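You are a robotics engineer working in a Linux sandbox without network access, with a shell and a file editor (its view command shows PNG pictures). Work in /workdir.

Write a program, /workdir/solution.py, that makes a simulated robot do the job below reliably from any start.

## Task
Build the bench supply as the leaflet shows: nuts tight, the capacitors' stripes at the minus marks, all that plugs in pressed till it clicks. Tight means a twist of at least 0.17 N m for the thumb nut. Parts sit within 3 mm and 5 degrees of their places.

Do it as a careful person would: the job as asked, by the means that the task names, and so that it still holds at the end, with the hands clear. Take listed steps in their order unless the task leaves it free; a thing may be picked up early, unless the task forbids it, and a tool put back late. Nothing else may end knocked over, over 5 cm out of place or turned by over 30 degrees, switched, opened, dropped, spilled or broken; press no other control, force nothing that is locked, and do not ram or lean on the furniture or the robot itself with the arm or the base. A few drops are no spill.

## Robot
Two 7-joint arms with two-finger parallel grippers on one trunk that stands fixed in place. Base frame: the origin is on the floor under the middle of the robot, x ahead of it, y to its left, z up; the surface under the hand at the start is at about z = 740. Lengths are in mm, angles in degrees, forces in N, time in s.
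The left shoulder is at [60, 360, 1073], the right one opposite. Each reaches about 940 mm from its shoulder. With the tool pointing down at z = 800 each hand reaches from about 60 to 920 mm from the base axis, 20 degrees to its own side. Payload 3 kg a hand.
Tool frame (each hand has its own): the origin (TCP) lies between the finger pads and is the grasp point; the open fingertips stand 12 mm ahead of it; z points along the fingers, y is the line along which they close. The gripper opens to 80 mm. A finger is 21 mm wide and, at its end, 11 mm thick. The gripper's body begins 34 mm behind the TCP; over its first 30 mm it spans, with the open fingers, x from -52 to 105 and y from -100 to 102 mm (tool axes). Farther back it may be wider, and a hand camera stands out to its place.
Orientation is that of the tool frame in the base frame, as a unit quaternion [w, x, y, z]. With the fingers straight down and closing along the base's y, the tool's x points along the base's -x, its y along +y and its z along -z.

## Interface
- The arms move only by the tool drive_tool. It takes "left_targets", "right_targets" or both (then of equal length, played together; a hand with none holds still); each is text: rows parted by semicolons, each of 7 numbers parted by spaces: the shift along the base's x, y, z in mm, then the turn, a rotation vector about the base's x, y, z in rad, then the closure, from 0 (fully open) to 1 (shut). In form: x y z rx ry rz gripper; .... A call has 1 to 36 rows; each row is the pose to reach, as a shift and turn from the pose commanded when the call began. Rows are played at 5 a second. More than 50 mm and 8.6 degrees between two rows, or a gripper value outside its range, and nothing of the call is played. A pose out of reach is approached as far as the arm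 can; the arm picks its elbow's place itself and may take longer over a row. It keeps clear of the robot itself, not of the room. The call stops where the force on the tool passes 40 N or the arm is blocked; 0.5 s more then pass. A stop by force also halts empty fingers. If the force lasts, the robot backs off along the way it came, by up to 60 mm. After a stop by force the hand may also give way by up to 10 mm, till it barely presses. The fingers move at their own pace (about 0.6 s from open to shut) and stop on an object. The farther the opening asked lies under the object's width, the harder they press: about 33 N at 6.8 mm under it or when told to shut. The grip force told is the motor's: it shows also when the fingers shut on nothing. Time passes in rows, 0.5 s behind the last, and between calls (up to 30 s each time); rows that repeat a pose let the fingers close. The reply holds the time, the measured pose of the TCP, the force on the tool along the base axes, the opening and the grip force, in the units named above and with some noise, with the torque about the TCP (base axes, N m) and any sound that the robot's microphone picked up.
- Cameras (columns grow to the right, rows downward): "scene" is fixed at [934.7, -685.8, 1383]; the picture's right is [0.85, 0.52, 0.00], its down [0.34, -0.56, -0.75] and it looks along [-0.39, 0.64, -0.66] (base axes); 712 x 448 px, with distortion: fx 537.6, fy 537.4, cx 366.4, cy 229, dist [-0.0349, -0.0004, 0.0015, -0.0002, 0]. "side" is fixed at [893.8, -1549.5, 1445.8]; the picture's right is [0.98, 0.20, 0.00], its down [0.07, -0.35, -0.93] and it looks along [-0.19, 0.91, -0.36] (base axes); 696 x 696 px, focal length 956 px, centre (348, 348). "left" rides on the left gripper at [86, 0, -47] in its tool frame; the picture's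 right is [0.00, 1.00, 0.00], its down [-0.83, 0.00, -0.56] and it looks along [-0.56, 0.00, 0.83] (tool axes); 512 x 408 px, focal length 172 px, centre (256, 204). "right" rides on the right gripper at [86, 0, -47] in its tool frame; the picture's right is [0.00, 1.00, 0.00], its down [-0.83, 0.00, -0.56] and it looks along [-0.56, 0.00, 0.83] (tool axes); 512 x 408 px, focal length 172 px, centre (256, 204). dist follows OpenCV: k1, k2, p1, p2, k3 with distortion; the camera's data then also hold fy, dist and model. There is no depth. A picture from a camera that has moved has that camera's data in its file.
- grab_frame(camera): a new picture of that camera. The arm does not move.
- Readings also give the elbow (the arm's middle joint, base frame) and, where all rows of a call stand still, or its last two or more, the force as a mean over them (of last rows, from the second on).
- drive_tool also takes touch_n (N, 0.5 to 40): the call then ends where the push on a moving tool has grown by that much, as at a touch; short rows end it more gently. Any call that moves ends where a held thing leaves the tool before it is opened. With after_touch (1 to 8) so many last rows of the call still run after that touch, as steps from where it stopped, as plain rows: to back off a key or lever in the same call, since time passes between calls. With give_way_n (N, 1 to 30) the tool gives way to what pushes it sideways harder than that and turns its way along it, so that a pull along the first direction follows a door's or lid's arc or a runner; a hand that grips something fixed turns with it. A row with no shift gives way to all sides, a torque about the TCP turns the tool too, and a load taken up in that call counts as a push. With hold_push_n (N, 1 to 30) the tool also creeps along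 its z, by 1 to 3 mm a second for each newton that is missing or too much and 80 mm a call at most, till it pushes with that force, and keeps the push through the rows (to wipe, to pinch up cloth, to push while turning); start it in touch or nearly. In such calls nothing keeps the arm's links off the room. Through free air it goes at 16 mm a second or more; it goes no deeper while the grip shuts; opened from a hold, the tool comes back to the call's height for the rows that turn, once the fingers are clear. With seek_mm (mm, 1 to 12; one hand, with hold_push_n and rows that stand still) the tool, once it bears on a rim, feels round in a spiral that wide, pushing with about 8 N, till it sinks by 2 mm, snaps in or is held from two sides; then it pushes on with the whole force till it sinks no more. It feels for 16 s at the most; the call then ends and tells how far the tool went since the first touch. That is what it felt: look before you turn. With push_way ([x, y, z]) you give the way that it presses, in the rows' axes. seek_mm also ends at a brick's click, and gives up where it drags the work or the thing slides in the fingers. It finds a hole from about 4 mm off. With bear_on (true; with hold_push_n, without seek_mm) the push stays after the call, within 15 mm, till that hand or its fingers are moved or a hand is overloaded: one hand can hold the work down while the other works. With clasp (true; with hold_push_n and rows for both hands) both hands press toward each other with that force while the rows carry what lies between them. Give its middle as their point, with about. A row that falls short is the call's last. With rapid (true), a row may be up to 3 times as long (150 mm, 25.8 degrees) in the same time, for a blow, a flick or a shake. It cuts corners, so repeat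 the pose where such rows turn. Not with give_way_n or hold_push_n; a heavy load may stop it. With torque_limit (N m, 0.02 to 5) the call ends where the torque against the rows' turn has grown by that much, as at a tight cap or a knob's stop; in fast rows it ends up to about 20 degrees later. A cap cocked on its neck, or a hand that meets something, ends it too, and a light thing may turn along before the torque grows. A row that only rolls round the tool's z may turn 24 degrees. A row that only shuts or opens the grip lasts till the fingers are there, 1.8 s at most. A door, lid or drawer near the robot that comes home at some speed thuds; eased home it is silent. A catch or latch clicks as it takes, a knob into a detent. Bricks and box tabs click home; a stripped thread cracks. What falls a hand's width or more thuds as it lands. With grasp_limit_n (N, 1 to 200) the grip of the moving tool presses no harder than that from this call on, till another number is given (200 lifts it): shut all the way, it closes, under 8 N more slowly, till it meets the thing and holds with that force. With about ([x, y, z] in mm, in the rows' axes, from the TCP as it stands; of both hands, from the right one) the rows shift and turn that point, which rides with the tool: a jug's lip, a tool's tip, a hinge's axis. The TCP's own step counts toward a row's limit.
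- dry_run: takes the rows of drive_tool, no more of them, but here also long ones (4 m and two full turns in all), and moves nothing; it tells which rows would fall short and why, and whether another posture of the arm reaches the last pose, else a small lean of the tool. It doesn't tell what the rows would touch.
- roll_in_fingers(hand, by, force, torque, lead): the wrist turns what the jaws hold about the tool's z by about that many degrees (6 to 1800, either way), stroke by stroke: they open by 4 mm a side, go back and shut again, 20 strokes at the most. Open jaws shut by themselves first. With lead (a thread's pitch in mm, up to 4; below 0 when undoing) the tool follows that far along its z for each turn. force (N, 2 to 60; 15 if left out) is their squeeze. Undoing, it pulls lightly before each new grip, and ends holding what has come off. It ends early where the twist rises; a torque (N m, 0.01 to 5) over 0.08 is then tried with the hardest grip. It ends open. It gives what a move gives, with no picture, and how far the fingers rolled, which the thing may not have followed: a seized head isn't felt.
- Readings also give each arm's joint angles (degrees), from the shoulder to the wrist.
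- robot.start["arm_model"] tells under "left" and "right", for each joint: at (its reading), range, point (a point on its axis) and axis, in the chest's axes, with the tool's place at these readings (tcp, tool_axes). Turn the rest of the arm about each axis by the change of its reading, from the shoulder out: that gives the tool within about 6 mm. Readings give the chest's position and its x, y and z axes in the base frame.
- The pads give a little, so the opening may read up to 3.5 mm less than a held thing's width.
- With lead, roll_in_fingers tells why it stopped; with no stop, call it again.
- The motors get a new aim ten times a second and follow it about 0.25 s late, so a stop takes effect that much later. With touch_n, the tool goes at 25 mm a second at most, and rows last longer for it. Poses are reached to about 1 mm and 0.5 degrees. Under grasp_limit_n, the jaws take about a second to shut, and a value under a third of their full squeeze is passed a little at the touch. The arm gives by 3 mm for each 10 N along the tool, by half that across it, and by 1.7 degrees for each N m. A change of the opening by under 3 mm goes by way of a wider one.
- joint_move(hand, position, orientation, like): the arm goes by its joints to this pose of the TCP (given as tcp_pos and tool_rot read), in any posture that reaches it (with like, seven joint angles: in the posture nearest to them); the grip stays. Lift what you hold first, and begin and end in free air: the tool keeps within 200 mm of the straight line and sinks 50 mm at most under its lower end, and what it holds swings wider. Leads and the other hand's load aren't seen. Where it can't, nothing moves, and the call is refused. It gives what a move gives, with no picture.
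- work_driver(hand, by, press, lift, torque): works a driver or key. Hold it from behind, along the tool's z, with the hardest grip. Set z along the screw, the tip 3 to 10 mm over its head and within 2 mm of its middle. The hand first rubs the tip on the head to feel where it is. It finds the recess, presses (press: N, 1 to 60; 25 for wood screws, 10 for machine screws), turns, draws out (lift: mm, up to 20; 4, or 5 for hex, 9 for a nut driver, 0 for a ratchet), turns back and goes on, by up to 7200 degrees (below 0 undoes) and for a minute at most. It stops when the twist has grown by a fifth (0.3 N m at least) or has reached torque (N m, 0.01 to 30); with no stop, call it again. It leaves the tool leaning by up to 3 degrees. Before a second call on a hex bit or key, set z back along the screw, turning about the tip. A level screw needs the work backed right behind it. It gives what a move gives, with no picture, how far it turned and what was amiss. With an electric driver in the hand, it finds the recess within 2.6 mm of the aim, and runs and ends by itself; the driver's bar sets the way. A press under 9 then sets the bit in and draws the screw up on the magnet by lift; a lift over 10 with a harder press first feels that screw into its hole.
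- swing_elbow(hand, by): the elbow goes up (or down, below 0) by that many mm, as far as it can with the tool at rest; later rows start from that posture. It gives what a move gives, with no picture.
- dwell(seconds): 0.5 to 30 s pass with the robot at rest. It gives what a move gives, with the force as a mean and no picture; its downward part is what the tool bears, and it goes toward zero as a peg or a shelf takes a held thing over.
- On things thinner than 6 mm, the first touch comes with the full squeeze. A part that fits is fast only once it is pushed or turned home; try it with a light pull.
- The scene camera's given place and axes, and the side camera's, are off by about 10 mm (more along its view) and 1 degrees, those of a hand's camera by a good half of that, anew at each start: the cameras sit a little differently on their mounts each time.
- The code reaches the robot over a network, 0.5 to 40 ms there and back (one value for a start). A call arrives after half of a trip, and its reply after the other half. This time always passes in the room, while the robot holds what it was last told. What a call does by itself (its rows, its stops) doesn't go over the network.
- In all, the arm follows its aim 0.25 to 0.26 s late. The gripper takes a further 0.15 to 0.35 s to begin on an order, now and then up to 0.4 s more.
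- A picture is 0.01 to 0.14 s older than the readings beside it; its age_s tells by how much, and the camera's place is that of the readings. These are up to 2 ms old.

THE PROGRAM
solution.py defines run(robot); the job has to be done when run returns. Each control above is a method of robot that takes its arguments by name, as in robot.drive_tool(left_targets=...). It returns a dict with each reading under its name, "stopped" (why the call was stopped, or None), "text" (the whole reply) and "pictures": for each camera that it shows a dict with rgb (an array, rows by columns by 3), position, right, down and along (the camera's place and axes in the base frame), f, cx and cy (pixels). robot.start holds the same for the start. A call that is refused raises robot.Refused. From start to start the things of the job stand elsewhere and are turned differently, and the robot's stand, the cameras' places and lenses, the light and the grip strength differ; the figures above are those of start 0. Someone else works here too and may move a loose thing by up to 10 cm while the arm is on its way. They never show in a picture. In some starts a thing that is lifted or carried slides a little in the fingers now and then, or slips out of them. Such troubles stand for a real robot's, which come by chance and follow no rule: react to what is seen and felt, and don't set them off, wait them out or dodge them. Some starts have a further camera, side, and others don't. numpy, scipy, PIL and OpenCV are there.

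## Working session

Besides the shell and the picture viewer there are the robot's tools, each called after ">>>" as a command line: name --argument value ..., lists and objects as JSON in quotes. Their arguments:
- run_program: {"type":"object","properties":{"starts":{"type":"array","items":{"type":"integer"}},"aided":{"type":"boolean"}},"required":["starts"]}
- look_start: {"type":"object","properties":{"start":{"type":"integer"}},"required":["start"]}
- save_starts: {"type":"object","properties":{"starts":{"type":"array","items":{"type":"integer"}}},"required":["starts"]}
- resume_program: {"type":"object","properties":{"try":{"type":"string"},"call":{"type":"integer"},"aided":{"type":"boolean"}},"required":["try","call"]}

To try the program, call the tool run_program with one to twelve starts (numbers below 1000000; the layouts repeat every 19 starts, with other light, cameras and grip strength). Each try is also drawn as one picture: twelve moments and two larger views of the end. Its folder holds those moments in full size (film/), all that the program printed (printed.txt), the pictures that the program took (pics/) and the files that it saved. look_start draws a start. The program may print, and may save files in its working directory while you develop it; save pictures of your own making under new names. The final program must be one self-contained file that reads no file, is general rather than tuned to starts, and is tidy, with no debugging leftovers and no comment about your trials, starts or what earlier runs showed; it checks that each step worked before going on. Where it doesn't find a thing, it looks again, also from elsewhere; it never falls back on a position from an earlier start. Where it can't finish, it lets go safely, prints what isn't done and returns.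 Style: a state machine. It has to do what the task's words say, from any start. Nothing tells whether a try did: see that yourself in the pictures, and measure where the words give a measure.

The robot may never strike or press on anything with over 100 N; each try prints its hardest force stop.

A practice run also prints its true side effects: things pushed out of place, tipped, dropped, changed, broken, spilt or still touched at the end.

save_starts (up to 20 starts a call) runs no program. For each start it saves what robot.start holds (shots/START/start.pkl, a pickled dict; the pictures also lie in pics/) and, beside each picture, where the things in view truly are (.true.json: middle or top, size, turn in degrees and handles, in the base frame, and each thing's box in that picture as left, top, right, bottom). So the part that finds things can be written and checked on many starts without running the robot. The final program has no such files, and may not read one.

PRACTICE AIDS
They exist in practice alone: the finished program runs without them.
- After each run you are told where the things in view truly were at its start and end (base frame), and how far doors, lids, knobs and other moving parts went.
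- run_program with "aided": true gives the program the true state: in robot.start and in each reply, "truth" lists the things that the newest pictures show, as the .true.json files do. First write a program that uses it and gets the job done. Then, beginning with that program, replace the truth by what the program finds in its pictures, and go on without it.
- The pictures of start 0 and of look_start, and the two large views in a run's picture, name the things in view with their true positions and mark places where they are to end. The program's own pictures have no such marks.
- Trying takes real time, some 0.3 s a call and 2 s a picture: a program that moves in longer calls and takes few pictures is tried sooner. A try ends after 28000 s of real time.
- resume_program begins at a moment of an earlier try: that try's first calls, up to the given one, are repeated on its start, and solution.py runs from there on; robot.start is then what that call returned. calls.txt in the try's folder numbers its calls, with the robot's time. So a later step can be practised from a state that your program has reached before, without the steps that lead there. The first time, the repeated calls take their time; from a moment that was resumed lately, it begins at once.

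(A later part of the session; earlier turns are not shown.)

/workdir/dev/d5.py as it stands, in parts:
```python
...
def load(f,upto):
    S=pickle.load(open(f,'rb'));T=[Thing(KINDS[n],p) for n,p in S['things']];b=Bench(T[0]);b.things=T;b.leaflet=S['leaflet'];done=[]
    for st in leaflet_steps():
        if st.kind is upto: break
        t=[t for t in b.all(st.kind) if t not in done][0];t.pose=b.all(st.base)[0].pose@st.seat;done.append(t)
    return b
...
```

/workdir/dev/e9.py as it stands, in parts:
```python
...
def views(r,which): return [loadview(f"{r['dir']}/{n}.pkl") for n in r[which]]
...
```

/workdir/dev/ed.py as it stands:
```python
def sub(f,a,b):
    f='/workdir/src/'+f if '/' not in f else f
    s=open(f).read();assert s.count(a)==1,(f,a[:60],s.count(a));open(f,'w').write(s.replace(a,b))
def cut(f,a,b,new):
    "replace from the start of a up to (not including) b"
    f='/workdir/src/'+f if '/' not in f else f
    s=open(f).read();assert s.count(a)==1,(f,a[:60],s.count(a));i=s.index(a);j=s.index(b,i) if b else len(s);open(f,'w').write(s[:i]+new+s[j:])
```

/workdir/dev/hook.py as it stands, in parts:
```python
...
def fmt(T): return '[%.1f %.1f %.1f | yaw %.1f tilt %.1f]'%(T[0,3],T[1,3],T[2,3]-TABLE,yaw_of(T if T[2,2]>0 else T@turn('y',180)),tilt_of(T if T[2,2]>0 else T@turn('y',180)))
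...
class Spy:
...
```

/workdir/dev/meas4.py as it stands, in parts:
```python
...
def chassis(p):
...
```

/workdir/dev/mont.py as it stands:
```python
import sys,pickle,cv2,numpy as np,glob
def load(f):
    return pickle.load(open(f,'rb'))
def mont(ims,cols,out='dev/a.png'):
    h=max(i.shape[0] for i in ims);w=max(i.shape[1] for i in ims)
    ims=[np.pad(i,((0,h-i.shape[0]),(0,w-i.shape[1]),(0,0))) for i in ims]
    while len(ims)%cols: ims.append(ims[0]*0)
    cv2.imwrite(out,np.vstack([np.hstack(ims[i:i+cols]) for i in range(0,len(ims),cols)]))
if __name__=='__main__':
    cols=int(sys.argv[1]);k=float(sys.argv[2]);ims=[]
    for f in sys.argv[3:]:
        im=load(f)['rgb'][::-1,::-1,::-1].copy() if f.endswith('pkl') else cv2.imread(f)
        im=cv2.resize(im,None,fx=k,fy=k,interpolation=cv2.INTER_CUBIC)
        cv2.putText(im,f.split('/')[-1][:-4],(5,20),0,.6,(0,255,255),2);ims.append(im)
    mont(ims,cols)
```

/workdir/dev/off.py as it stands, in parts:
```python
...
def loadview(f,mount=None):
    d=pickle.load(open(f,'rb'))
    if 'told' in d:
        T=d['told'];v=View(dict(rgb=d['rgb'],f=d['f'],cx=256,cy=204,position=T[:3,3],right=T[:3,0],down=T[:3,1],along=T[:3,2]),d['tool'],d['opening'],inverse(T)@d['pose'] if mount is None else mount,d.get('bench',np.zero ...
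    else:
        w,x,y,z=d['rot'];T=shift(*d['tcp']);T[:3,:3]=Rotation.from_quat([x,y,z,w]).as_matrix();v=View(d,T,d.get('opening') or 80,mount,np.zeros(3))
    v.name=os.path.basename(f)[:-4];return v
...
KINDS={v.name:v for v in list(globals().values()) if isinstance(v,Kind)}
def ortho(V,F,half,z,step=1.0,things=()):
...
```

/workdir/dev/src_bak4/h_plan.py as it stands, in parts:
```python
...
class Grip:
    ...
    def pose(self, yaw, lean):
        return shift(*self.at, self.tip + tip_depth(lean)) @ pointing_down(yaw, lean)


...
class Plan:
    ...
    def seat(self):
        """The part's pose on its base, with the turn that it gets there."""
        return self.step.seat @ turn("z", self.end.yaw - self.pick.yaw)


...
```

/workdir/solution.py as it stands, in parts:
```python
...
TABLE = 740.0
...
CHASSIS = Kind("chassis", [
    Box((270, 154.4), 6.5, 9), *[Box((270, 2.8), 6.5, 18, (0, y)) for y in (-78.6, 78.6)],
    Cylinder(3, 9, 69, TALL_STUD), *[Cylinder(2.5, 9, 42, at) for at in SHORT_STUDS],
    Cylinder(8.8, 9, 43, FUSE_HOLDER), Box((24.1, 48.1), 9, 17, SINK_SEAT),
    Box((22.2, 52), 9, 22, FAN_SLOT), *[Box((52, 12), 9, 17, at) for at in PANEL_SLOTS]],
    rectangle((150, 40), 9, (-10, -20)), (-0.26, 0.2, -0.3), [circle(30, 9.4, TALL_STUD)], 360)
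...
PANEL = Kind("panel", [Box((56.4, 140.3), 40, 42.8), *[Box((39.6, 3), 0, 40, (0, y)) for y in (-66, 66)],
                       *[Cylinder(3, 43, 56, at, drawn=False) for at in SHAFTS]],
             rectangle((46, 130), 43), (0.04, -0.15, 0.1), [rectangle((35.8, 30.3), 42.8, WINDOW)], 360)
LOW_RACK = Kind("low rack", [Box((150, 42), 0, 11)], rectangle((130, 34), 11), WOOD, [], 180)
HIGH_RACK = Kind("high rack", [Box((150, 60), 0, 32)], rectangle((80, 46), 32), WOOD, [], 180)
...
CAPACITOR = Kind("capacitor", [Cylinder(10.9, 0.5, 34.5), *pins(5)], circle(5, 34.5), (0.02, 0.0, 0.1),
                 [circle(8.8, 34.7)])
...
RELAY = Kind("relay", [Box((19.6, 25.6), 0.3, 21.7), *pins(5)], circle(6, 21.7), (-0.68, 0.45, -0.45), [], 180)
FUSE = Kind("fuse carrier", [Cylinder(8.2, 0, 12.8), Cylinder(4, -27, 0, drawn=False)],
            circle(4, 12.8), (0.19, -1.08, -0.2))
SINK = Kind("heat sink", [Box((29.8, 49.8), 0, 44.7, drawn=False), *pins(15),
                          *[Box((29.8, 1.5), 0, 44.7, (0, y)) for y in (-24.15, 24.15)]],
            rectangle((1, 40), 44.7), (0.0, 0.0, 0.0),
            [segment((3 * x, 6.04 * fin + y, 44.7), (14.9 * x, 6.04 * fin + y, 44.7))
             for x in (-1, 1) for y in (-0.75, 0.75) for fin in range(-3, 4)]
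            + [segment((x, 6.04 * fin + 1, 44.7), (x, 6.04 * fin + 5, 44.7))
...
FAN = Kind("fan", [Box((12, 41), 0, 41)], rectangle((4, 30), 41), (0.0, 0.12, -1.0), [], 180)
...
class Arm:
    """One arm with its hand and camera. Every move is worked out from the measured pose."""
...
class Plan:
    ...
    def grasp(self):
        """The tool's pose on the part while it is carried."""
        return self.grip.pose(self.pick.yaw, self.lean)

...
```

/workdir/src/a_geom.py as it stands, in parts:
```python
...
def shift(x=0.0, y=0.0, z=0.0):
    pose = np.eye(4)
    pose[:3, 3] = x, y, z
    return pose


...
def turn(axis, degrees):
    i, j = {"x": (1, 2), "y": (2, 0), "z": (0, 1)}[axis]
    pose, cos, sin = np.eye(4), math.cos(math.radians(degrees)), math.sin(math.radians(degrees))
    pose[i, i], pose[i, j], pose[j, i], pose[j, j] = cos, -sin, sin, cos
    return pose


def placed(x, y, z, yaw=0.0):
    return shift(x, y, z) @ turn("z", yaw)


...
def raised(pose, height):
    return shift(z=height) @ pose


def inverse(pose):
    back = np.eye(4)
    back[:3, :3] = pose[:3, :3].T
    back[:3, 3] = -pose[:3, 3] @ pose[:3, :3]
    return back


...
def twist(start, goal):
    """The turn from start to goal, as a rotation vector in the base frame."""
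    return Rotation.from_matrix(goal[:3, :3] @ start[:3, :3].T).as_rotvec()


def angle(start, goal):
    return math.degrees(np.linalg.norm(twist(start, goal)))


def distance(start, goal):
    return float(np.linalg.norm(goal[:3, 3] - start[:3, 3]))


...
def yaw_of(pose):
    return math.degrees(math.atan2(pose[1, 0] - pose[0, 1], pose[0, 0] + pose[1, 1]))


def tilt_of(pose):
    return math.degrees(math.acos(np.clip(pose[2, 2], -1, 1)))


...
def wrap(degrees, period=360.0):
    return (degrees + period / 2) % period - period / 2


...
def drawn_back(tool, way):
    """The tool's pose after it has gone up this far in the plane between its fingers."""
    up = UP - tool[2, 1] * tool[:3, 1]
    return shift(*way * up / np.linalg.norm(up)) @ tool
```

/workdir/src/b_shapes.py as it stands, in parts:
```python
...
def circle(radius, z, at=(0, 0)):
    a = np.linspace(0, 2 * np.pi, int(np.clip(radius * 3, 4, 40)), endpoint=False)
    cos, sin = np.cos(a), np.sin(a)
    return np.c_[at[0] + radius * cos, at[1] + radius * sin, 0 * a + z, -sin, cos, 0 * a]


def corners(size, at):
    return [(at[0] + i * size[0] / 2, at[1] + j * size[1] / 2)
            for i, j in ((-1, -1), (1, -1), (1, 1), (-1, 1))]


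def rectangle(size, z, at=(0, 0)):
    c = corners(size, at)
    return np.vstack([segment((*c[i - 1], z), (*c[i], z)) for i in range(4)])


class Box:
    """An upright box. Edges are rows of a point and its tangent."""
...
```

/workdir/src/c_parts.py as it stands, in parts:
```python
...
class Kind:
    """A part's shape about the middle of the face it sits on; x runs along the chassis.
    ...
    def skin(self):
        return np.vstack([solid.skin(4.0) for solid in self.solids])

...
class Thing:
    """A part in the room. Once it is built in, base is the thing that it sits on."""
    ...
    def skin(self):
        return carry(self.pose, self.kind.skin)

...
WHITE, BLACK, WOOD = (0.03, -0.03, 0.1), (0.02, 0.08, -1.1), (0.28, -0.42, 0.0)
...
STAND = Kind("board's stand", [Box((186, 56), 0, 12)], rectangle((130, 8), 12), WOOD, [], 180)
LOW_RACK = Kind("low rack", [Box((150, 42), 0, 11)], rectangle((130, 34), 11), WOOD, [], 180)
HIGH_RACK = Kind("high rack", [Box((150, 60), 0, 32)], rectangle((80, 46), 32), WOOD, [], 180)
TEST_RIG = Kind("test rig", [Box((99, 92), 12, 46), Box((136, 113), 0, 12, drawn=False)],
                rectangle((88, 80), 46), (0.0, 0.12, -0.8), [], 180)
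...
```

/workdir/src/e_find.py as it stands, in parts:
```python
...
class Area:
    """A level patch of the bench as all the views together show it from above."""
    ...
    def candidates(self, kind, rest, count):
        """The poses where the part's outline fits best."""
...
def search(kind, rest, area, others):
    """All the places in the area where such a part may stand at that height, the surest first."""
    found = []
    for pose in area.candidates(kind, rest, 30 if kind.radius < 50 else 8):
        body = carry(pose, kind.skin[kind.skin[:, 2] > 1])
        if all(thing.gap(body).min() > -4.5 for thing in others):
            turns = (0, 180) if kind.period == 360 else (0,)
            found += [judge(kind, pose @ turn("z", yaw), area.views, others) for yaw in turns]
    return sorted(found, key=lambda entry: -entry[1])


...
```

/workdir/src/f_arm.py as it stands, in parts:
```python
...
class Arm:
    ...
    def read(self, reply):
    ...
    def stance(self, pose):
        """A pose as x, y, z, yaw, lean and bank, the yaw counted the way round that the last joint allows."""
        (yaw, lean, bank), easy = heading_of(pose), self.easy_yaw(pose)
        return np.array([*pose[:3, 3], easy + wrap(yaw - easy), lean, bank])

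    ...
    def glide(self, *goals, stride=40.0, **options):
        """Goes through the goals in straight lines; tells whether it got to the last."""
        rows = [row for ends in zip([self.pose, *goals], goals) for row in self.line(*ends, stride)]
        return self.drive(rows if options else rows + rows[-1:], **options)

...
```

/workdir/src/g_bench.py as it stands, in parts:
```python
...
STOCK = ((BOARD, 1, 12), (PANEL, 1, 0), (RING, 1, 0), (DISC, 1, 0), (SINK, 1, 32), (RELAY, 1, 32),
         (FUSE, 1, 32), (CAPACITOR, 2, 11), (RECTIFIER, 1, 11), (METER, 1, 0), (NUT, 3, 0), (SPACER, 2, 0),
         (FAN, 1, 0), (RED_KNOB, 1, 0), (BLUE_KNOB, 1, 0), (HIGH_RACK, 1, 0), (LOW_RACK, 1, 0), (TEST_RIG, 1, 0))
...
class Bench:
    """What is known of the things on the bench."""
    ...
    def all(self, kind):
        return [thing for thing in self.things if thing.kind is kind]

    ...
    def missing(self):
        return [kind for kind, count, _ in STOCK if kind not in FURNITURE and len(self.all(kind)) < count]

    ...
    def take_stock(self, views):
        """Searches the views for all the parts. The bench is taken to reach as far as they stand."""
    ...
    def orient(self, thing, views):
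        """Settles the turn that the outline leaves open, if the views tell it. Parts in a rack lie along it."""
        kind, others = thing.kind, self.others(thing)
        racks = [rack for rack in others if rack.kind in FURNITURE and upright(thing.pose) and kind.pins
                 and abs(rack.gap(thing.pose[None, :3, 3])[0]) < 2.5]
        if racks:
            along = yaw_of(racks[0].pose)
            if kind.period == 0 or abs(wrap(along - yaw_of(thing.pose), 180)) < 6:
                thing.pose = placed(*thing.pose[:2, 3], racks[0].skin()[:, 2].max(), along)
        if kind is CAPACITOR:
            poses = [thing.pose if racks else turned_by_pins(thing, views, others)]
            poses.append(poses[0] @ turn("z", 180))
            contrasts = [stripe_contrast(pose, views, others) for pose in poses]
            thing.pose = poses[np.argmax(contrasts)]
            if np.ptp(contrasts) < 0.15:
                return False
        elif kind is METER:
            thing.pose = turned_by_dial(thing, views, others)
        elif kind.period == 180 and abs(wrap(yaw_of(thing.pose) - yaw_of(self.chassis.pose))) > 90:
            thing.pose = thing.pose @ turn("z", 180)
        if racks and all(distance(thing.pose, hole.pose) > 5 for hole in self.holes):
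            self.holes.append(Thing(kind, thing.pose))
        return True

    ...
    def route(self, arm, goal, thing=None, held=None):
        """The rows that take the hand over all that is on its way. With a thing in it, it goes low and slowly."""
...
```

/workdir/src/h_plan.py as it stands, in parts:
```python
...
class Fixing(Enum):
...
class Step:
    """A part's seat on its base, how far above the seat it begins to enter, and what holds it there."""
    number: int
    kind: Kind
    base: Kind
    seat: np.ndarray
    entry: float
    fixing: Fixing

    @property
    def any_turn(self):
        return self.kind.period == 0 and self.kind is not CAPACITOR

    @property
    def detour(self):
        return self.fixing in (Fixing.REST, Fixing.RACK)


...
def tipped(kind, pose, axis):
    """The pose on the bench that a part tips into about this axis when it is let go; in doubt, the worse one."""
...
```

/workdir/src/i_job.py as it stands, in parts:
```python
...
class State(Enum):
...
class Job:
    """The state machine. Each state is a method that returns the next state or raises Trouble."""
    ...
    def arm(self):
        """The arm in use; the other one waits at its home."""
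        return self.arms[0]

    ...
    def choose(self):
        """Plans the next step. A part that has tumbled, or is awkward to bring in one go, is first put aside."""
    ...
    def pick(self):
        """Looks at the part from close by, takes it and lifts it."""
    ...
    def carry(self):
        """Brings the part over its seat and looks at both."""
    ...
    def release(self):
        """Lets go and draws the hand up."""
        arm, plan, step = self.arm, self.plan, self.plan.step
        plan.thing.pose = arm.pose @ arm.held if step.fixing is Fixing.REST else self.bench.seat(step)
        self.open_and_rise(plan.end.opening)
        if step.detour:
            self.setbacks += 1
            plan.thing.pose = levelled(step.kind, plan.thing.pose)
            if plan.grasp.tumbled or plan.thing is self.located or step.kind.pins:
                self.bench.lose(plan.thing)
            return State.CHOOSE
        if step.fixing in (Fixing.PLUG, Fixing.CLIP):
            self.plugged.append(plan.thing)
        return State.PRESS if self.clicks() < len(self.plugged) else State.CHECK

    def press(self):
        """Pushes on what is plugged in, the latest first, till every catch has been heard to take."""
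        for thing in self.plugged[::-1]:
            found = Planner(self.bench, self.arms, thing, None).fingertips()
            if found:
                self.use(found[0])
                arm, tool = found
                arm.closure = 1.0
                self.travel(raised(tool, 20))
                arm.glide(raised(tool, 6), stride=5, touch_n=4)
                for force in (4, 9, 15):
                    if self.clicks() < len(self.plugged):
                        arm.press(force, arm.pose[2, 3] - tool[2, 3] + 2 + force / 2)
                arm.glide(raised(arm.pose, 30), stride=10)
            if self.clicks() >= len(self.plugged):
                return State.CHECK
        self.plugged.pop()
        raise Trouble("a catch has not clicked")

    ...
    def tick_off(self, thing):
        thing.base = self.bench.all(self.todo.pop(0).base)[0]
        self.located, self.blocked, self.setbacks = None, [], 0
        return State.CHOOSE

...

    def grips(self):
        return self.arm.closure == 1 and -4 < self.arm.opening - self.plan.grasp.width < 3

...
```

```bash
cd /workdir && python3 - <<'EOF'
exec(open('/workdir/dev/ed.py').read())
sub('i_job.py','''        if step.fixing in (Fixing.PLUG, Fixing.CLIP):
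            self.plugged.append(plan.thing)
        return State.PRESS if self.clicks() < len(self.plugged) else State.CHECK
''','''        return State.PRESS if self.unlatched() else State.CHECK
''')
sub('i_job.py','for thing in self.plugged[::-1]:','for thing in [self.plan.thing] * self.plan.step.clicks + self.plugged[::-1]:')
sub('i_job.py','if self.clicks() < len(self.plugged):\n','if self.unlatched():\n')
sub('i_job.py','''            if self.clicks() >= len(self.plugged):
                return State.CHECK
        self.plugged.pop()
''','''            if not self.unlatched():
                return State.CHECK
''')
sub('i_job.py','''        thing.base = self.bench.all(self.todo.pop(0).base)[0]
''','''        step = self.todo.pop(0)
        thing.base = self.bench.all(step.base)[0]
        self.plugged += [thing] * step.clicks
''')
sub('i_job.py','''    def grips(self):''','''    def unlatched(self):
        return self.clicks() < len(self.plugged) + self.plan.step.clicks

    def grips(self):''')
sub('h_plan.py','''    @property
    def detour(self):''','''    @property
    def clicks(self):
        return self.fixing in (Fixing.PLUG, Fixing.CLIP)

    @property
    def detour(self):''')
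EOF
cat > dev/trace.py <<'EOF'
def dump_state(j,f):
    b=j.bench;pickle.dump(dict(key=j.robot.start['left_tcp_pos'],things=[(t.kind.name,t.pose,b.things.index(t.base) if t.base else None) for t in b.things],leaflet=b.leaflet,outline=b.outline,holes=[(t.kind.name,t.pose) for t in b.holes],seen={k.name:p for k,p in b.last_seen.items()},mounts={a.side:a.mount for a in j.arms},colours={a.side:a.bench_colour for a in j.arms},todo=len(j.todo),arm=j.arm.side,plugged=[b.things.index(t) for t in j.plugged],sounds=list(j.sounds)),open(f,'wb'))
def load_state(j,S):
    K={v.name:v for v in globals().values() if isinstance(v,Kind)};T=[Thing(K[n],p) for n,p,_ in S['things']]
    for t,(_,_,i) in zip(T,S['things']): t.base=None if i is None else T[i]
    b=j.bench=Bench(T[0]);b.things=T;b.leaflet=S['leaflet'];b.outline=S['outline'];b.holes=[Thing(K[n],p) for n,p in S['holes']];b.last_seen={K[n]:p for n,p in S['seen'].items()};j.todo=j.todo[len(j.todo)-S['todo']:]
    j.plugged=[T[i] for i in S['plugged']];j.sounds+=S['sounds']
    for a in j.arms: a.mount=S['mounts'][a.side];a.bench_colour=S['colours'][a.side]
    j.arms.sort(key=lambda a:a.side!=S['arm'])
def plan_text(j,p):
    g=p.grasp;return '%s %s %s score %.2f ease %.2f/%.2f w %.0f skew %d z %.0f lean %.0f->%.0f bank %.0f yaw %.0f->%.0f open %d/%d cost %.2f %s'%(p.thing.kind.name,p.step.fixing.name,p.arm.side,p.score,p.pick.ease,p.end.ease,g.width,g.skew,g.pose[2,3],p.pick.stance[4],p.end.stance[4],p.pick.stance[5],p.pick.stance[3],p.end.stance[3],round(p.pick.opening),round(p.end.opening),g.cost,fmt2(p.thing.pose))
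def fmt2(T): return '[%.1f %.1f %.1f | yaw %.1f tilt %.1f]'%(T[0,3],T[1,3],T[2,3]-TABLE,yaw_of(T),tilt_of(T))
def _wrap_state(name):
    f=getattr(Job,name)
    def g(self,*a):
        t0=time.process_time();log('>>',name,self.todo[0].kind.name if self.todo else '')
        try: r=f(self,*a)
        except Exception as e: log('!! TROUBLE',name,repr(e));raise
        if name in('choose','recover') and self.plan and r in(State.PICK,State.CARRY): log('plan',plan_text(self,self.plan),'cpu %.0f'%(time.process_time()-t0))
        if name=='survey':
            log('stock',[(t.kind.name,fmt(t.pose)) for t in self.bench.things if t.base is None],'missing',[k.name for k in self.bench.missing()],'cpu %.0f'%(time.process_time()-t0),'call',self.robot.n)
        if name=='locate' and self.located: log('judge located',self.located.kind.name,fmt2(self.located.pose))
        if name in('survey','check'): dump_state(self,'st_%03d.pkl'%self.robot.n)
        return r
    setattr(Job,name,g)
for _s in State:
    if _s is not State.DONE: _wrap_state(_s.value)
import sys
_fit=fit
def fit(kind,pose,views,others=(),freedom=None,axes=None,**k):
    p,q=_fit(kind,pose,views,others,freedom,axes,**k);who=sys._getframe(1).f_code.co_name
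    if who.startswith('check') or who=='<genexpr>' and sys._getframe(2).f_code.co_name=='check_hold':
        A=axes if axes is not None else pose;d=(carry(p,kind.middle)-carry(pose,kind.middle))@A[:3,:3];r=np.degrees(twist(pose,p))@A[:3,:3]
        log('fit',who.replace('<genexpr>','check_slid'),kind.name,d.round(1),r.round(1),'%.2f'%q)
    return p,q
_judge=judge
def judge(kind,pose,views,others):
    p,q=_judge(kind,pose,views,others);who=sys._getframe(1).f_code.co_name
    if who in('pick','check'): log('judge',who,kind.name,(inverse(pose)@p)[:3,3].round(1),'%.1f'%wrap(yaw_of(p)-yaw_of(pose)),'%.2f'%q)
    return p,q
_anyhow=find_anyhow
def find_anyhow(kind,views,target,reach,others):
    t0=time.process_time();p,q=_anyhow(kind,views,target,reach,others);log('judge anyhow',kind.name,[v.name[:4] for v in views],target.round(),reach,fmt2(p),carry(p,kind.middle).round(),'%.2f'%q,'cpu %.0f'%(time.process_time()-t0))
    pickle.dump(dict(kind=kind.name,views=[v.name for v in views],target=target,reach=reach,things=[(t.kind.name,t.pose) for t in others],pose=p,q=q),open('any_%s.pkl'%views[0].name[:4],'wb'));return p,q
_drive=Arm.drive;_job=[None]
def _drive2(self,*a,**k):
    r=_drive(self,*a,**k);j=_job[0]
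    if j and self.held is not None and j.plan and ('touch_n' in k or 'hold_push_n' in k):
        S=j.bench.seat(j.plan.step);e=self.pose@self.held;log('      err',((e-S)[:3,3]@turn('z',yaw_of(j.bench.chassis.pose))[:3,:3]).round(1),(np.degrees(twist(S,e))@S[:3,:3]).round(1))
    return r
Arm.drive=_drive2
def make_job(robot):
    j=_job[0]=Job(Spy(robot))
    near=[S for S in globals().get('STATES',[]) if np.linalg.norm(np.array(S['key'])-robot.start['left_tcp_pos'])<2 or robot.start['time']>1]
    if near:
        load_state(j,near[0]);j.survey=lambda:State.CHOOSE
        if robot.start['time']<1:
            for a in j.arms: a.glide(a.home)
    return j
def run(robot):
    j=make_job(robot);j.run();log('END',len(j.todo),j.sounds)
EOF
mkdir -p dev/st; cat > dev/d6.py <<'EOF'
# redo take_stock offline from saved survey views; writes dev/st/N.pkl
exec(open('/workdir/dev/off.py').read())
log=lambda *a:None
exec(open('/workdir/dev/trace.py').read())
_sc=stripe_contrast
for run_ in sys.argv[1:]:
    n=run_.split('start')[1];S=pickle.load(open(sorted(glob.glob(f'runs/{run_}/st_*.pkl'))[0],'rb'));V=[]
    for i in range(1,19):
        f=glob.glob(f'runs/{run_}/w{i:03d}_*.pkl')[0];side=f[:-4].split('_')[-1];v=loadview(f,S['mounts'][side]);v.bench_colour=S['colours'][side];V.append(v)
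    class R: start=pickle.load(open(f'shots/{n}/start.pkl','rb'));Refused=KeyError
    j=Job(R);b=j.bench=Bench(Thing(CHASSIS,S['things'][0][1]));b.leaflet=S['leaflet'];t0=time.time();Q=[];C=[]
    _s=search
    def search(kind,rest,area,others):
        r=_s(kind,rest,area,others);c=[c for k,c,_ in STOCK if k is kind][0];u=[]
        for p,q in r:
            if all(distance(p,a)>12 for a,_ in u): u.append((p,q))
        Q.append('%s %.2f/%.2f'%(kind.name[:5],u[c-1][1] if len(u)>=c else 0,u[c][1] if len(u)>c else 0));return r
    def stripe_contrast(*a): r=_sc(*a);C.append(round(r,2));return r
    b.take_stock(V);search=_s
    for a in j.arms: a.mount=S['mounts'][a.side];a.bench_colour=S['colours'][a.side]
    j.arms.sort(key=lambda a:a.side!='left');dump_state(j,f'dev/st/{n}.pkl');o=[]
    for t in b.things:
        old=[e[1] for e in S['things'] if e[0]==t.kind.name]
        if old:
            p=min(old,key=lambda p:distance(p,t.pose));dy=wrap(yaw_of(p)-yaw_of(t.pose)) if t.kind.period or t.kind is CAPACITOR else 0
            if distance(p,t.pose)>1 or abs(dy)>1.5: o.append('%s %.1f %.0f'%(t.kind.name,distance(p,t.pose),dy))
    print(run_,'%.0fs'%(time.time()-t0),'missing',[k.name for k in b.missing()],'diff',o,'holes',len(b.holes),C[:8],'\n   ','; '.join(Q),flush=True)
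EOF
export OMP_NUM_THREADS=1; (python3 dev/d6.py 016_start0 016_start1 016_start4 016_start8 017_start2 017_start3 > /tmp/a.txt 2>&1 &  python3 dev/d6.py 017_start5 019_start6 019_start9 019_start11 019_start12 019_start14 > /tmp/b.txt 2>&1; wait); cat /tmp/a.txt /tmp/b.txt
```

```text
016_start0 64s missing [] diff [] holes 6 [np.float64(0.16), np.float64(1.03), np.float64(0.17), np.float64(0.99)] 
    board 0.79/0.43; panel 0.79/0.44; trans 0.74/0.29; clamp 0.81/0.46; heat  0.76/0.47; relay 0.65/0.16; fuse  0.58/0.26; capac 0.61/0.47; recti 0.65/0.35; meter 0.75/0.44; thumb 0.68/0.40; space 0.77/0.46; fan 0.70/0.33; red k 0.87/0.25; blue  0.78/0.20; high  0.66/0.37; low r 0.64/0.17; test  0.73/0.51
016_start1 61s missing [] diff [] holes 6 [np.float64(0.19), np.float64(0.75), np.float64(0.12), np.float64(1.06)] 
    board 0.80/0.41; panel 0.80/0.39; trans 0.65/0.27; clamp 0.85/0.47; heat  0.74/0.39; relay 0.64/0.33; fuse  0.80/0.28; capac 0.72/0.46; recti 0.76/0.26; meter 0.81/0.39; thumb 0.65/0.39; space 0.80/0.42; fan 0.91/0.36; red k 0.90/0.21; blue  0.89/0.09; high  0.55/0.37; low r 0.63/0.00; test  0.79/0.44
016_start4 46s missing [] diff [] holes 6 [np.float64(0.92), np.float64(0.08), np.float64(0.72), np.float64(0.14)] 
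    board 0.86/0.47; panel 0.73/0.42; trans 0.85/0.28; clamp 0.84/0.34; heat  0.75/0.46; relay 0.74/0.08; fuse  0.68/0.23; capac 0.72/0.44; recti 0.73/0.32; meter 0.78/0.50; thumb 0.72/0.31; space 0.86/0.49; fan 0.81/0.37; red k 0.86/0.13; blue  0.93/0.16; high  0.61/0.36; low r 0.71/0.00; test  0.80/0.37
016_start8 45s missing [] diff [] holes 6 [np.float64(1.01), np.float64(0.15), np.float64(0.75), np.float64(0.22)] 
    board 0.79/0.38; panel 0.79/0.41; trans 0.76/0.20; clamp 0.80/0.32; heat  0.70/0.47; relay 0.72/0.00; fuse  0.61/0.26; capac 0.72/0.48; recti 0.80/0.34; meter 0.75/0.42; thumb 0.71/0.33; space 0.84/0.49; fan 0.83/0.28; red k 0.83/0.20; blue  0.82/0.00; high  0.58/0.25; low r 0.72/0.00; test  0.66/0.33
017_start2 49s missing [] diff [] holes 6 [np.float64(0.55), np.float64(0.18), np.float64(0.74), np.float64(0.03)] 
    board 0.83/0.35; panel 0.79/0.32; trans 0.72/0.21; clamp 0.72/0.28; heat  0.57/0.25; relay 0.63/0.23; fuse  0.69/0.25; capac 0.60/0.44; recti 0.64/0.31; meter 0.69/0.40; thumb 0.79/0.28; space 0.82/0.41; fan 0.68/0.28; red k 0.73/0.17; blue  0.85/0.07; high  0.55/0.25; low r 0.64/0.45; test  0.59/0.26
017_start3 51s missing [] diff [] holes 6 [np.float64(0.24), np.float64(0.76), np.float64(0.09), np.float64(0.86)] 
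    board 0.78/0.38; panel 0.77/0.34; trans 0.62/0.23; clamp 0.85/0.29; heat  0.59/0.28; relay 0.53/0.23; fuse  0.76/0.21; capac 0.57/0.43; recti 0.72/0.28; meter 0.68/0.40; thumb 0.65/0.26; space 0.82/0.43; fan 0.85/0.25; red k 0.79/0.24; blue  0.84/0.08; high  0.29/0.19; low r 0.65/0.00; test  0.60/0.39
017_start5 58s missing [] diff [] holes 6 [np.float64(0.82), np.float64(0.05), np.float64(0.71), np.float64(0.18)] 
    board 0.81/0.45; panel 0.80/0.40; trans 0.82/0.21; clamp 0.81/0.37; heat  0.70/0.33; relay 0.76/0.00; fuse  0.70/0.38; capac 0.65/0.59; recti 0.71/0.29; meter 0.72/0.40; thumb 0.65/0.32; space 0.80/0.40; fan 0.81/0.26; red k 0.86/0.15; blue  0.82/0.14; high  0.55/0.29; low r 0.65/0.00; test  0.70/0.44
019_start6 62s missing [] diff [] holes 5 [np.float64(0.77), np.float64(0.29), np.float64(0.92), np.float64(0.08)] 
    board 0.81/0.39; panel 0.81/0.40; trans 0.81/0.21; clamp 0.84/0.44; heat  0.72/0.51; relay 0.64/0.33; fuse  0.83/0.24; capac 0.70/0.44; recti 0.77/0.27; meter 0.75/0.38; thumb 0.72/0.29; space 0.83/0.49; fan 0.84/0.25; red k 0.86/0.21; blue  0.78/0.19; high  0.34/0.24; low r 0.69/0.00; test  0.72/0.32
019_start9 46s missing [] diff [] holes 6 [np.float64(1.07), np.float64(0.15), np.float64(0.83), np.float64(0.13)] 
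    board 0.74/0.37; panel 0.75/0.42; trans 0.75/0.24; clamp 0.82/0.33; heat  0.77/0.42; relay 0.75/0.05; fuse  0.73/0.25; capac 0.77/0.54; recti 0.77/0.36; meter 0.80/0.42; thumb 0.72/0.39; space 0.79/0.42; fan 0.82/0.32; red k 0.90/0.24; blue  0.84/0.00; high  0.66/0.19; low r 0.74/0.00; test  0.79/0.36
019_start11 45s missing [] diff [] holes 6 [np.float64(0.79), np.float64(0.2), np.float64(1.09), np.float64(0.08)] 
    board 0.80/0.39; panel 0.78/0.40; trans 0.73/0.22; clamp 0.83/0.29; heat  0.77/0.32; relay 0.72/0.16; fuse  0.76/0.20; capac 0.75/0.50; recti 0.79/0.29; meter 0.74/0.40; thumb 0.74/0.22; space 0.75/0.41; fan 0.86/0.31; red k 0.88/0.17; blue  0.83/0.16; high  0.61/0.30; low r 0.60/0.00; test  0.57/0.29
019_start12 48s missing [] diff ['rectifier 1.0 -91'] holes 6 [np.float64(0.85), np.float64(0.36), np.float64(0.87), np.float64(0.11)] 
    board 0.76/0.36; panel 0.76/0.37; trans 0.82/0.20; clamp 0.79/0.32; heat  0.68/0.31; relay 0.62/0.27; fuse  0.80/0.26; capac 0.68/0.40; recti 0.72/0.27; meter 0.74/0.37; thumb 0.68/0.34; space 0.73/0.36; fan 0.80/0.34; red k 0.79/0.21; blue  0.87/0.08; high  0.60/0.34; low r 0.64/0.00; test  0.78/0.46
019_start14 51s missing [] diff [] holes 6 [np.float64(0.85), np.float64(0.25), np.float64(1.11), np.float64(0.14)] 
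    board 0.83/0.39; panel 0.81/0.37; trans 0.66/0.22; clamp 0.80/0.36; heat  0.73/0.52; relay 0.56/0.22; fuse  0.70/0.30; capac 0.64/0.45; recti 0.72/0.28; meter 0.79/0.39; thumb 0.73/0.23; space 0.78/0.42; fan 0.76/0.27; red k 0.91/0.19; blue  0.85/0.06; high  0.34/0.23; low r 0.64/0.41; test  0.72/0.46
```

```bash
cd /workdir && python3 - <<'EOF'
exec(open('/workdir/dev/off.py').read())
for f in sorted(glob.glob('dev/st/*.pkl')):
    S=pickle.load(open(f,'rb'));T={}
    for n,p,_ in S['things']: T.setdefault(n,[]).append(p)
    H,L=T['high rack'][0],T['low rack'][0]
    print(f[7:-4],fmt(H),[(inverse(H)@T[k][0])[:2,3].round(1).tolist() for k in('relay','fuse carrier','heat sink')],fmt(L),[(inverse(L)@p)[:2,3].round(1).tolist() for k in('capacitor','rectifier') for p in T[k]])
S=pickle.load(open('dev/st/6.pkl','rb'));V=[]
for i in range(1,19):
    f=glob.glob(f'runs/019_start6/w{i:03d}_*.pkl')[0];side=f[:-4].split('_')[-1];v=loadview(f,S['mounts'][side]);v.bench_colour=S['colours'][side];V.append(v)
T=[Thing(KINDS[n],p) for n,p,_ in S['things']]
cv2.imwrite('dev/a.png',ortho(V,placed(770,-220,TABLE,-45),(170,130),32,0.4,[t for t in T if t.kind in(HIGH_RACK,SINK,RELAY,FUSE)]))
EOF
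```

```text
0 [786.9 -230.3 0.0 | yaw -44.9 tilt 0.0] [[-53.9, 1.7], [-3.1, 2.0], [50.0, 1.6]] [731.3 -285.9 0.0 | yaw -45.0 tilt 0.0] [[54.4, 0.3], [0.4, 0.2], [-53.9, 0.6]]
1 [786.4 -232.2 0.0 | yaw -43.8 tilt 0.0] [[-54.2, 4.4], [-3.2, 3.5], [49.6, 2.4]] [732.2 -286.3 0.0 | yaw -46.1 tilt 0.0] [[53.8, 1.0], [-0.1, 0.0], [-54.0, -1.3]]
11 [790.0 -228.3 0.0 | yaw -45.0 tilt 0.0] [[-54.0, -2.0], [-3.1, -1.8], [50.0, -2.0]] [732.7 -285.6 0.0 | yaw -45.0 tilt 0.0] [[54.0, -1.0], [0.0, -1.0], [-54.0, -0.9]]
12 [789.7 -228.9 0.0 | yaw -45.1 tilt 0.0] [[-53.8, -2.1], [-2.9, -1.9], [50.2, -2.1]] [731.7 -287.0 0.0 | yaw -44.3 tilt 0.0] [[54.0, -0.6], [-0.1, 0.2], [-54.2, 0.7]]
14 [784.9 -233.2 0.0 | yaw -46.5 tilt 0.0] [[-54.3, 3.8], [-3.4, 5.2], [49.3, 6.4]] [731.9 -285.8 0.0 | yaw -46.1 tilt 0.0] [[53.9, 0.8], [0.1, -0.1], [-53.7, -1.5]]
2 [789.5 -228.3 0.0 | yaw -44.9 tilt 0.0] [[-54.3, -1.8], [-3.0, -1.7], [50.0, -1.9]] [732.1 -285.8 0.0 | yaw -44.9 tilt 0.0] [[54.4, -1.4], [-0.2, -0.9], [-53.8, -0.4]]
3 [786.5 -232.4 0.0 | yaw -42.7 tilt 0.0] [[-54.2, 5.3], [-3.3, 3.6], [49.6, 1.6]] [732.3 -286.3 0.0 | yaw -45.8 tilt 0.0] [[53.8, 0.8], [0.0, -0.2], [-54.1, -1.3]]
4 [787.0 -231.0 0.0 | yaw -45.2 tilt 0.0] [[-54.1, 1.6], [-2.9, 1.8], [49.9, 2.0]] [731.2 -286.8 0.0 | yaw -45.0 tilt 0.0] [[-0.1, 0.7], [53.9, 0.8], [-53.9, 1.1]]
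5 [787.6 -231.5 0.0 | yaw -45.1 tilt 0.0] [[-54.2, 1.6], [-3.2, 2.0], [49.5, 1.8]] [731.9 -286.5 0.0 | yaw -44.1 tilt 0.0] [[0.2, 0.2], [54.1, -0.9], [-53.4, 1.2]]
6 [759.3 -203.1 0.0 | yaw -44.9 tilt 0.0] [[-15.0, 1.9], [36.1, 1.8], [89.0, 1.6]] [731.4 -286.7 0.0 | yaw -44.9 tilt 0.0] [[53.8, 0.8], [-0.2, 0.8], [-54.0, 0.6]]
8 [790.3 -228.1 0.0 | yaw -44.8 tilt 0.0] [[-53.8, -2.3], [-3.2, -2.4], [50.0, -2.5]] [731.8 -286.9 0.0 | yaw -44.9 tilt 0.0] [[-0.1, 0.7], [53.9, 0.6], [-54.1, 0.8]]
9 [789.6 -228.2 0.0 | yaw -44.9 tilt 0.0] [[-54.0, -2.0], [-3.0, -2.1], [50.0, -2.3]] [731.0 -286.8 0.0 | yaw -45.0 tilt 0.0] [[0.0, 0.8], [54.1, 0.8], [-53.9, 0.9]]
```

View /workdir/dev/a.png

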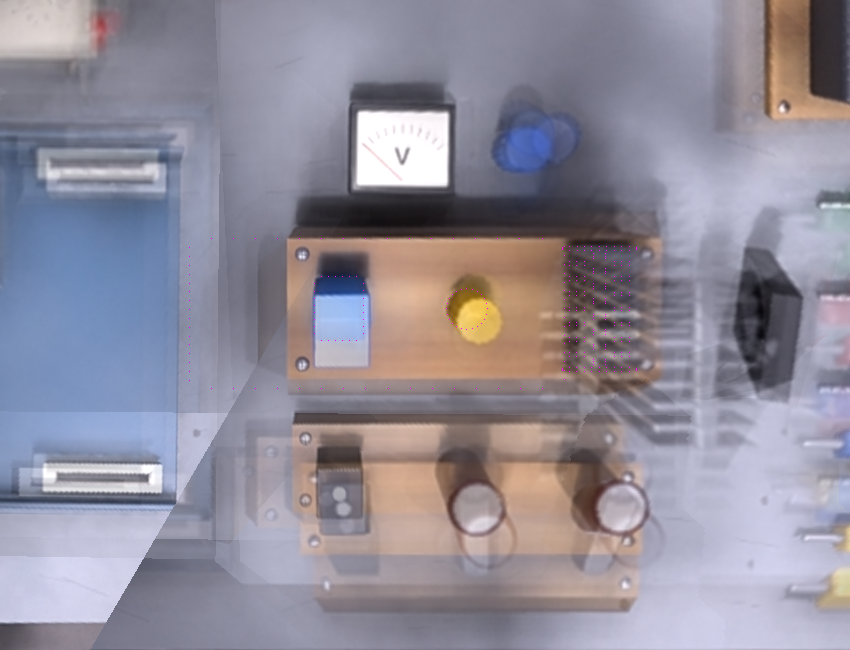

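```bash
cd /workdir && python3 - <<'EOF'
exec(open('/workdir/dev/ed.py').read())
cut('c_parts.py','LOW_RACK = Kind(','TEST_RIG = ','''LOW_RACK = Kind("low rack", [Box((150, 40), 0, 11)], rectangle((130, 34), 11), WOOD,
                [circle(2.7, 11.5, at) for at in corners((138, 28), (0, 0))], 180)
HIGH_RACK = Kind("high rack", [Box((150, 56), 0, 32)], rectangle((80, 46), 32), WOOD,
                 [circle(2.7, 32.5, at) for at in corners((138, 44), (0, 0))], 180)
''')
sub('g_bench.py','''            along = yaw_of(racks[0].pose)
            if kind.period == 0 or abs(wrap(along - yaw_of(thing.pose), 180)) < 6:
                thing.pose = placed(*thing.pose[:2, 3], racks[0].skin()[:, 2].max(), along)
''','''            thing.pose = placed(*thing.pose[:2, 3], racks[0].skin()[:, 2].max(), yaw_of(racks[0].pose))
''')
EOF
export OMP_NUM_THREADS=1; (python3 dev/d6.py 016_start0 016_start1 016_start4 016_start8 017_start2 017_start3 > /tmp/a.txt 2>&1 &  python3 dev/d6.py 017_start5 019_start6 019_start9 019_start11 019_start12 019_start14 > /tmp/b.txt 2>&1; wait); cat /tmp/a.txt /tmp/b.txt | sed -e 's/.*high/high/' -e 's/\[np.*//'; python3 - <<'EOF'
exec(open('/workdir/dev/off.py').read())
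for f in sorted(glob.glob('dev/st/*.pkl')):
    S=pickle.load(open(f,'rb'));T={}
    for n,p,_ in S['things']: T.setdefault(n,[]).append(p)
    H,L=T['high rack'][0],T['low rack'][0]
    print(f[7:-4],fmt(H),fmt(L),fmt(T['test rig'][0]))
EOF
```

```text
high rack 1.8 0'] holes 6 
high  0.80/0.38; low r 0.78/0.14; test  0.73/0.51
high rack 3.5 1', 'low rack 3.7 -4'] holes 6 
high  0.81/0.42; low r 0.50/0.00; test  0.79/0.44
high rack 2.0 -0'] holes 6 
high  0.82/0.41; low r 0.87/0.09; test  0.80/0.37
high rack 2.1 0'] holes 6 
high  0.74/0.35; low r 0.80/0.19; test  0.66/0.33
high rack 1.9 0'] holes 6 
high  0.73/0.33; low r 0.78/0.39; test  0.59/0.26
high rack 3.5 2', 'low rack 2.7 -4'] holes 6 
high  0.79/0.38; low r 0.44/0.00; test  0.60/0.39
high rack 2.0 -0'] holes 6 
high  0.81/0.44; low r 0.84/0.00; test  0.70/0.44
high rack 39.3 0'] holes 6 
high  0.85/0.38; low r 0.87/0.10; test  0.72/0.32
high rack 2.0 0'] holes 6 
high  0.82/0.41; low r 0.86/0.26; test  0.79/0.36
high rack 1.8 0'] holes 6 
high  0.82/0.37; low r 0.81/0.09; test  0.57/0.29
high rack 1.9 0'] holes 6 
high  0.85/0.39; low r 0.86/0.00; test  0.78/0.46
high rack 5.0 -2'] holes 6 
high  0.76/0.37; low r 0.85/0.45; test  0.72/0.46
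0 [788.2 -229.1 0.0 | yaw -44.9 tilt 0.0] [731.6 -285.8 0.0 | yaw -45.0 tilt 0.0] [1016.2 -272.8 0.0 | yaw -44.8 tilt 0.0]
1 [788.7 -229.7 0.0 | yaw -44.9 tilt 0.0] [734.6 -283.4 0.0 | yaw -41.7 tilt 0.0] [1015.4 -273.3 0.0 | yaw -45.0 tilt 0.0]
11 [788.8 -229.6 0.0 | yaw -45.1 tilt 0.0] [732.1 -286.1 0.0 | yaw -45.0 tilt 0.0] [1011.3 -273.4 0.0 | yaw -135.1 tilt 0.0]
12 [788.3 -230.3 0.0 | yaw -45.2 tilt 0.0] [731.8 -286.7 0.0 | yaw -45.1 tilt 0.0] [1015.9 -274.3 0.0 | yaw -44.9 tilt 0.0]
14 [788.1 -229.4 0.0 | yaw -45.0 tilt 0.0] [731.9 -285.9 0.0 | yaw -45.0 tilt 0.0] [1014.7 -272.7 0.0 | yaw -44.8 tilt 0.0]
2 [788.2 -229.7 0.0 | yaw -45.0 tilt 0.0] [731.7 -286.3 0.0 | yaw -45.0 tilt 0.0] [1015.7 -273.6 0.0 | yaw -45.0 tilt 0.0]
3 [788.8 -229.8 0.0 | yaw -44.9 tilt 0.0] [734.1 -284.2 0.0 | yaw -42.1 tilt 0.0] [1016.1 -273.8 0.0 | yaw -44.9 tilt 0.0]
4 [788.4 -229.6 0.0 | yaw -45.0 tilt 0.0] [731.9 -286.2 0.0 | yaw -45.1 tilt 0.0] [1015.8 -273.2 0.0 | yaw -44.3 tilt 0.0]
5 [788.9 -230.0 0.0 | yaw -45.0 tilt 0.0] [732.2 -286.5 0.0 | yaw -45.0 tilt 0.0] [1016.7 -273.8 0.0 | yaw -44.1 tilt 0.0]
6 [788.5 -229.5 0.0 | yaw -45.0 tilt 0.0] [732.0 -286.0 0.0 | yaw -44.9 tilt 0.0] [1015.6 -273.1 0.0 | yaw -44.9 tilt 0.0]
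8 [788.8 -229.5 0.0 | yaw -44.9 tilt 0.0] [732.4 -286.3 0.0 | yaw -44.8 tilt 0.0] [1015.8 -273.2 0.0 | yaw -44.5 tilt 0.0]
9 [788.2 -229.6 0.0 | yaw -45.0 tilt 0.0] [731.7 -286.1 0.0 | yaw -45.0 tilt 0.0] [1015.3 -273.4 0.0 | yaw -44.9 tilt 0.0]
```

```bash
cd /workdir && python3 - <<'EOF'
exec(open('/workdir/dev/ed.py').read())
sub('e_find.py','''            turns = (0, 180) if kind.period == 360 else (0,)
            found += [judge(kind, pose @ turn("z", yaw), area.views, others) for yaw in turns]
''','''            turns = [half + nudge for half in (0, 180)[:1 + (kind.period == 360)]
                     for nudge in (0, -2.5, 2.5)[:1 + 2 * (kind.radius > 50)]]
            found += [judge(kind, pose @ turn("z", yaw), area.views, others) for yaw in turns]
''')
EOF
cat > dev/d3.py <<'EOF'
# offline planner over all steps
exec(open('/workdir/dev/off.py').read())
log=lambda *a:None
exec(open('/workdir/dev/trace.py').read())
class R:
    start=pickle.load(open('shots/1/start.pkl','rb'));Refused=KeyError
    def dry_run(**k): return dict(text='')
def _use(s,a):
    if a is not s.arm: s.arm.pose=s.arm.home;s.arms=s.arms[::-1]
Job.use=_use
def job(f):
    j=Job(R);load_state(j,pickle.load(open(f,'rb')))
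    for a in j.arms: a.pose=a.home
    return j
def short(p): return '%s%s %s%.2f%s%s%s'%(p.step.fixing.name+'-' if p.step.detour else '',p.thing.kind.name[:4],p.arm.side[0],p.score,'/%.0f'%p.pick.stance[4] if abs(p.pick.stance[4])>.1 else '','>%.0f'%p.end.stance[4] if abs(p.end.stance[4]-p.pick.stance[4])>1 else '','w%d'%p.grasp.width if p.thing.kind in(FAN,PANEL) else '')
def do(j,check=False):
    p=j.plan;t=p.thing;b=j.bench;a=p.arm;o=''
    if check:
        a.opening=p.pick.opening;rows=b.route(a,drawn_back(p.approach,45));a.pose=raised(t.pose@p.grasp.pose,8+t.kind.pins);a.opening=p.grasp.width
        rows2=b.route(a,raised(b.seat(p.step)@p.grasp.pose,p.step.entry+20),t,inverse(p.grasp.pose))
        assert all(distance(x,y)<49 and angle(x,y)<8.6 for R_ in(rows,rows2) for x,y in zip(R_,R_[1:]))
        o='[%d %d: %s]'%(len(rows),len(rows2),' '.join('%d'%(carry(r@inverse(p.grasp.pose),t.kind.skin)[:,2].min()-TABLE) for r in rows2))
    t.pose=b.seat(p.step);a.pose=raised(t.pose@p.grasp.pose,40)
    if p.step.fixing is Fixing.REST: t.pose=tipped(t.kind,t.pose,a.pose[:3,1])
    if p.step.fixing is Fixing.RACK: t.pose[2,3]-=t.kind.pins-p.step.entry
    if not p.step.detour: j.tick_off(t)
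    return o
if __name__=='__main__':
  for f in sys.argv[1:]:
    j=job(f);b=j.bench;o=[];t0=time.time()
    while j.todo and len(o)<30:
        st=j.todo[0];t1=time.time()
        try: j.choose()
        except Trouble: o.append('%s NONE'%st.kind.name[:4]);break
        o.append(short(j.plan)+('(%ds)'%(time.time()-t1) if time.time()-t1>8 else '')+do(j,os.environ.get('ROUTE')))
    print(f[7:-4],'%.0fs'%(time.time()-t0),('\n' if os.environ.get('ROUTE') else '; ').join(o),flush=True)
EOF
export OMP_NUM_THREADS=1; (python3 dev/d6.py 016_start1 017_start3 | sed -e 's/.*high/high/' -e 's/\[np.*//' &  ROUTE=1 python3 dev/d3.py dev/st/0.pkl; wait)
```

```text
0 24s spac l0.97[18 13: 22 25 25 25 25 25 27 38 49 52 52 52 62]
spac l0.98[8 16: 30 30 46 62 79 79 79 79 76 62 62 62 62 62 62 62]
tran l0.03[12 14: 10 12 18 18 25 25 25 52 79 79 79 79 79 89]
boar l0.97[15 17: 36 52 52 52 52 65 79 79 79 79 79 79 79 62 62 62 62]
clam l0.99[5 12: 10 10 35 35 44 50 64 79 79 79 79 89]
thum l0.98[7 10: 10 10 25 35 42 52 52 52 52 62]
thum l0.98[8 17: 10 10 10 10 25 41 43 43 43 43 43 43 52 52 52 52 62]
thum l0.97[13 15: 10 10 10 10 10 10 10 27 45 62 79 79 79 79 89]
capa r0.93[20 17: 21 27 34 34 34 34 34 34 50 52 52 52 52 52 52 52 53]
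capa r0.73/-17[13 18: 21 21 21 21 34 34 34 34 34 34 43 52 52 52 52 70 70 53]
rela r0.98[10 12: 42 42 42 42 42 43 52 52 52 70 70 53]
rect r0.98[9 17: 21 21 28 28 28 28 39 50 57 70 77 77 77 77 77 77 53]
fuse r0.91/10[13 17: 42 42 42 42 42 42 42 42 42 42 42 42 53 53 53 53 63]
heat r0.97[13 17: 42 42 42 42 42 42 42 42 37 37 37 37 37 37 37 37 37]
fan r0.83/-17w41[28 18: 25 42 42 42 42 42 42 42 42 42 42 42 42 42 42 42 42 42]
pane r0.91w43[15 15: 14 14 28 31 31 31 31 31 31 31 32 32 32 32 37]
mete r0.86/17[17 13: 10 10 10 10 22 34 45 61 61 61 61 61 72]
red  r0.67/-17[24 22: 15 16 29 29 34 54 61 66 74 74 74 74 74 74 74 75 75 75 75 75 75 85]
blue r0.39/-38[23 20: 10 10 11 19 41 51 51 51 51 51 61 74 74 81 81 81 81 81 81 85]
high rack 3.4 1', 'low rack 3.7 -4'] holes 6 
high  0.89/0.42; low r 0.50/0.00; test  0.79/0.47
high rack 3.5 2', 'low rack 2.7 -4'] holes 6 
high  0.79/0.38; low r 0.44/0.00; test  0.60/0.41
```

```bash
cd /workdir && python3 - <<'EOF'
exec(open('/workdir/dev/off.py').read())
S=pickle.load(open('dev/st/1.pkl','rb'));V=[]
for i in range(1,19):
    f=glob.glob(f'runs/016_start1/w{i:03d}_*.pkl')[0];side=f[:-4].split('_')[-1];v=loadview(f,S['mounts'][side]);v.bench_colour=S['colours'][side];V.append(v)
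T=[Thing(KINDS[n],p) for n,p,_ in S['things'] if n not in('low rack','test rig')]
A=Area(V,T[0].pose@shift(60,50),(470,230),2.6)
for p in A.candidates(LOW_RACK,0,8): print(fmt(p),[ (fmt(r[0]),round(r[1],2)) for r in [judge(LOW_RACK,p@turn('z',d),V,T) for d in(0,-2.5,2.5)]])
print(judge(LOW_RACK,placed(732,-286,TABLE,-45),V,T)[1])
EOF
```

```text
[734.0 -282.7 0.0 | yaw -41.4 tilt 0.0] [('[734.6 -283.4 0.0 | yaw -41.7 tilt 0.0]', 0.51), ('[735.2 -283.2 0.0 | yaw -44.5 tilt 0.0]', 0.42), ('[733.5 -284.0 0.0 | yaw -40.2 tilt 0.0]', 0.44)]
[570.4 208.1 0.0 | yaw 133.0 tilt 0.0] [('[570.4 208.1 0.0 | yaw 133.0 tilt 0.0]', 0.0), ('[570.4 208.1 0.0 | yaw 130.5 tilt 0.0]', 0.0), ('[570.4 208.1 0.0 | yaw 135.5 tilt 0.0]', 0.0)]
[596.0 182.1 0.0 | yaw 133.0 tilt 0.0] [('[596.0 182.1 0.0 | yaw 133.0 tilt 0.0]', 0.0), ('[596.0 182.1 0.0 | yaw 130.5 tilt 0.0]', 0.0), ('[596.0 182.1 0.0 | yaw 135.5 tilt 0.0]', 0.0)]
[516.2 16.8 0.0 | yaw 48.6 tilt 0.0] [('[516.2 16.8 0.0 | yaw 48.6 tilt 0.0]', 0.0), ('[516.2 16.8 0.0 | yaw 46.1 tilt 0.0]', 0.0), ('[516.2 16.8 0.0 | yaw 51.1 tilt 0.0]', 0.0)]
[684.1 -134.7 0.0 | yaw 48.6 tilt 0.0] [('[684.1 -134.7 0.0 | yaw 48.6 tilt 0.0]', 0.0), ('[684.1 -134.7 0.0 | yaw 46.1 tilt 0.0]', 0.0), ('[684.1 -134.7 0.0 | yaw 51.1 tilt 0.0]', 0.0)]
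[607.8 -64.0 0.0 | yaw 48.6 tilt 0.0] [('[607.8 -64.0 0.0 | yaw 48.6 tilt 0.0]', 0.0), ('[607.8 -64.0 0.0 | yaw 46.1 tilt 0.0]', 0.0), ('[607.8 -64.0 0.0 | yaw 51.1 tilt 0.0]', 0.0)]
[627.6 -84.9 0.0 | yaw 48.6 tilt 0.0] [('[627.6 -84.9 0.0 | yaw 48.6 tilt 0.0]', 0.0), ('[627.6 -84.9 0.0 | yaw 46.1 tilt 0.0]', 0.0), ('[627.6 -84.9 0.0 | yaw 51.1 tilt 0.0]', 0.0)]
[637.3 -93.5 0.0 | yaw 48.6 tilt 0.0] [('[637.3 -93.5 0.0 | yaw 48.6 tilt 0.0]', 0.0), ('[637.3 -93.5 0.0 | yaw 46.1 tilt 0.0]', 0.0), ('[637.3 -93.5 0.0 | yaw 51.1 tilt 0.0]', 0.0)]
0.8582950334214677
```

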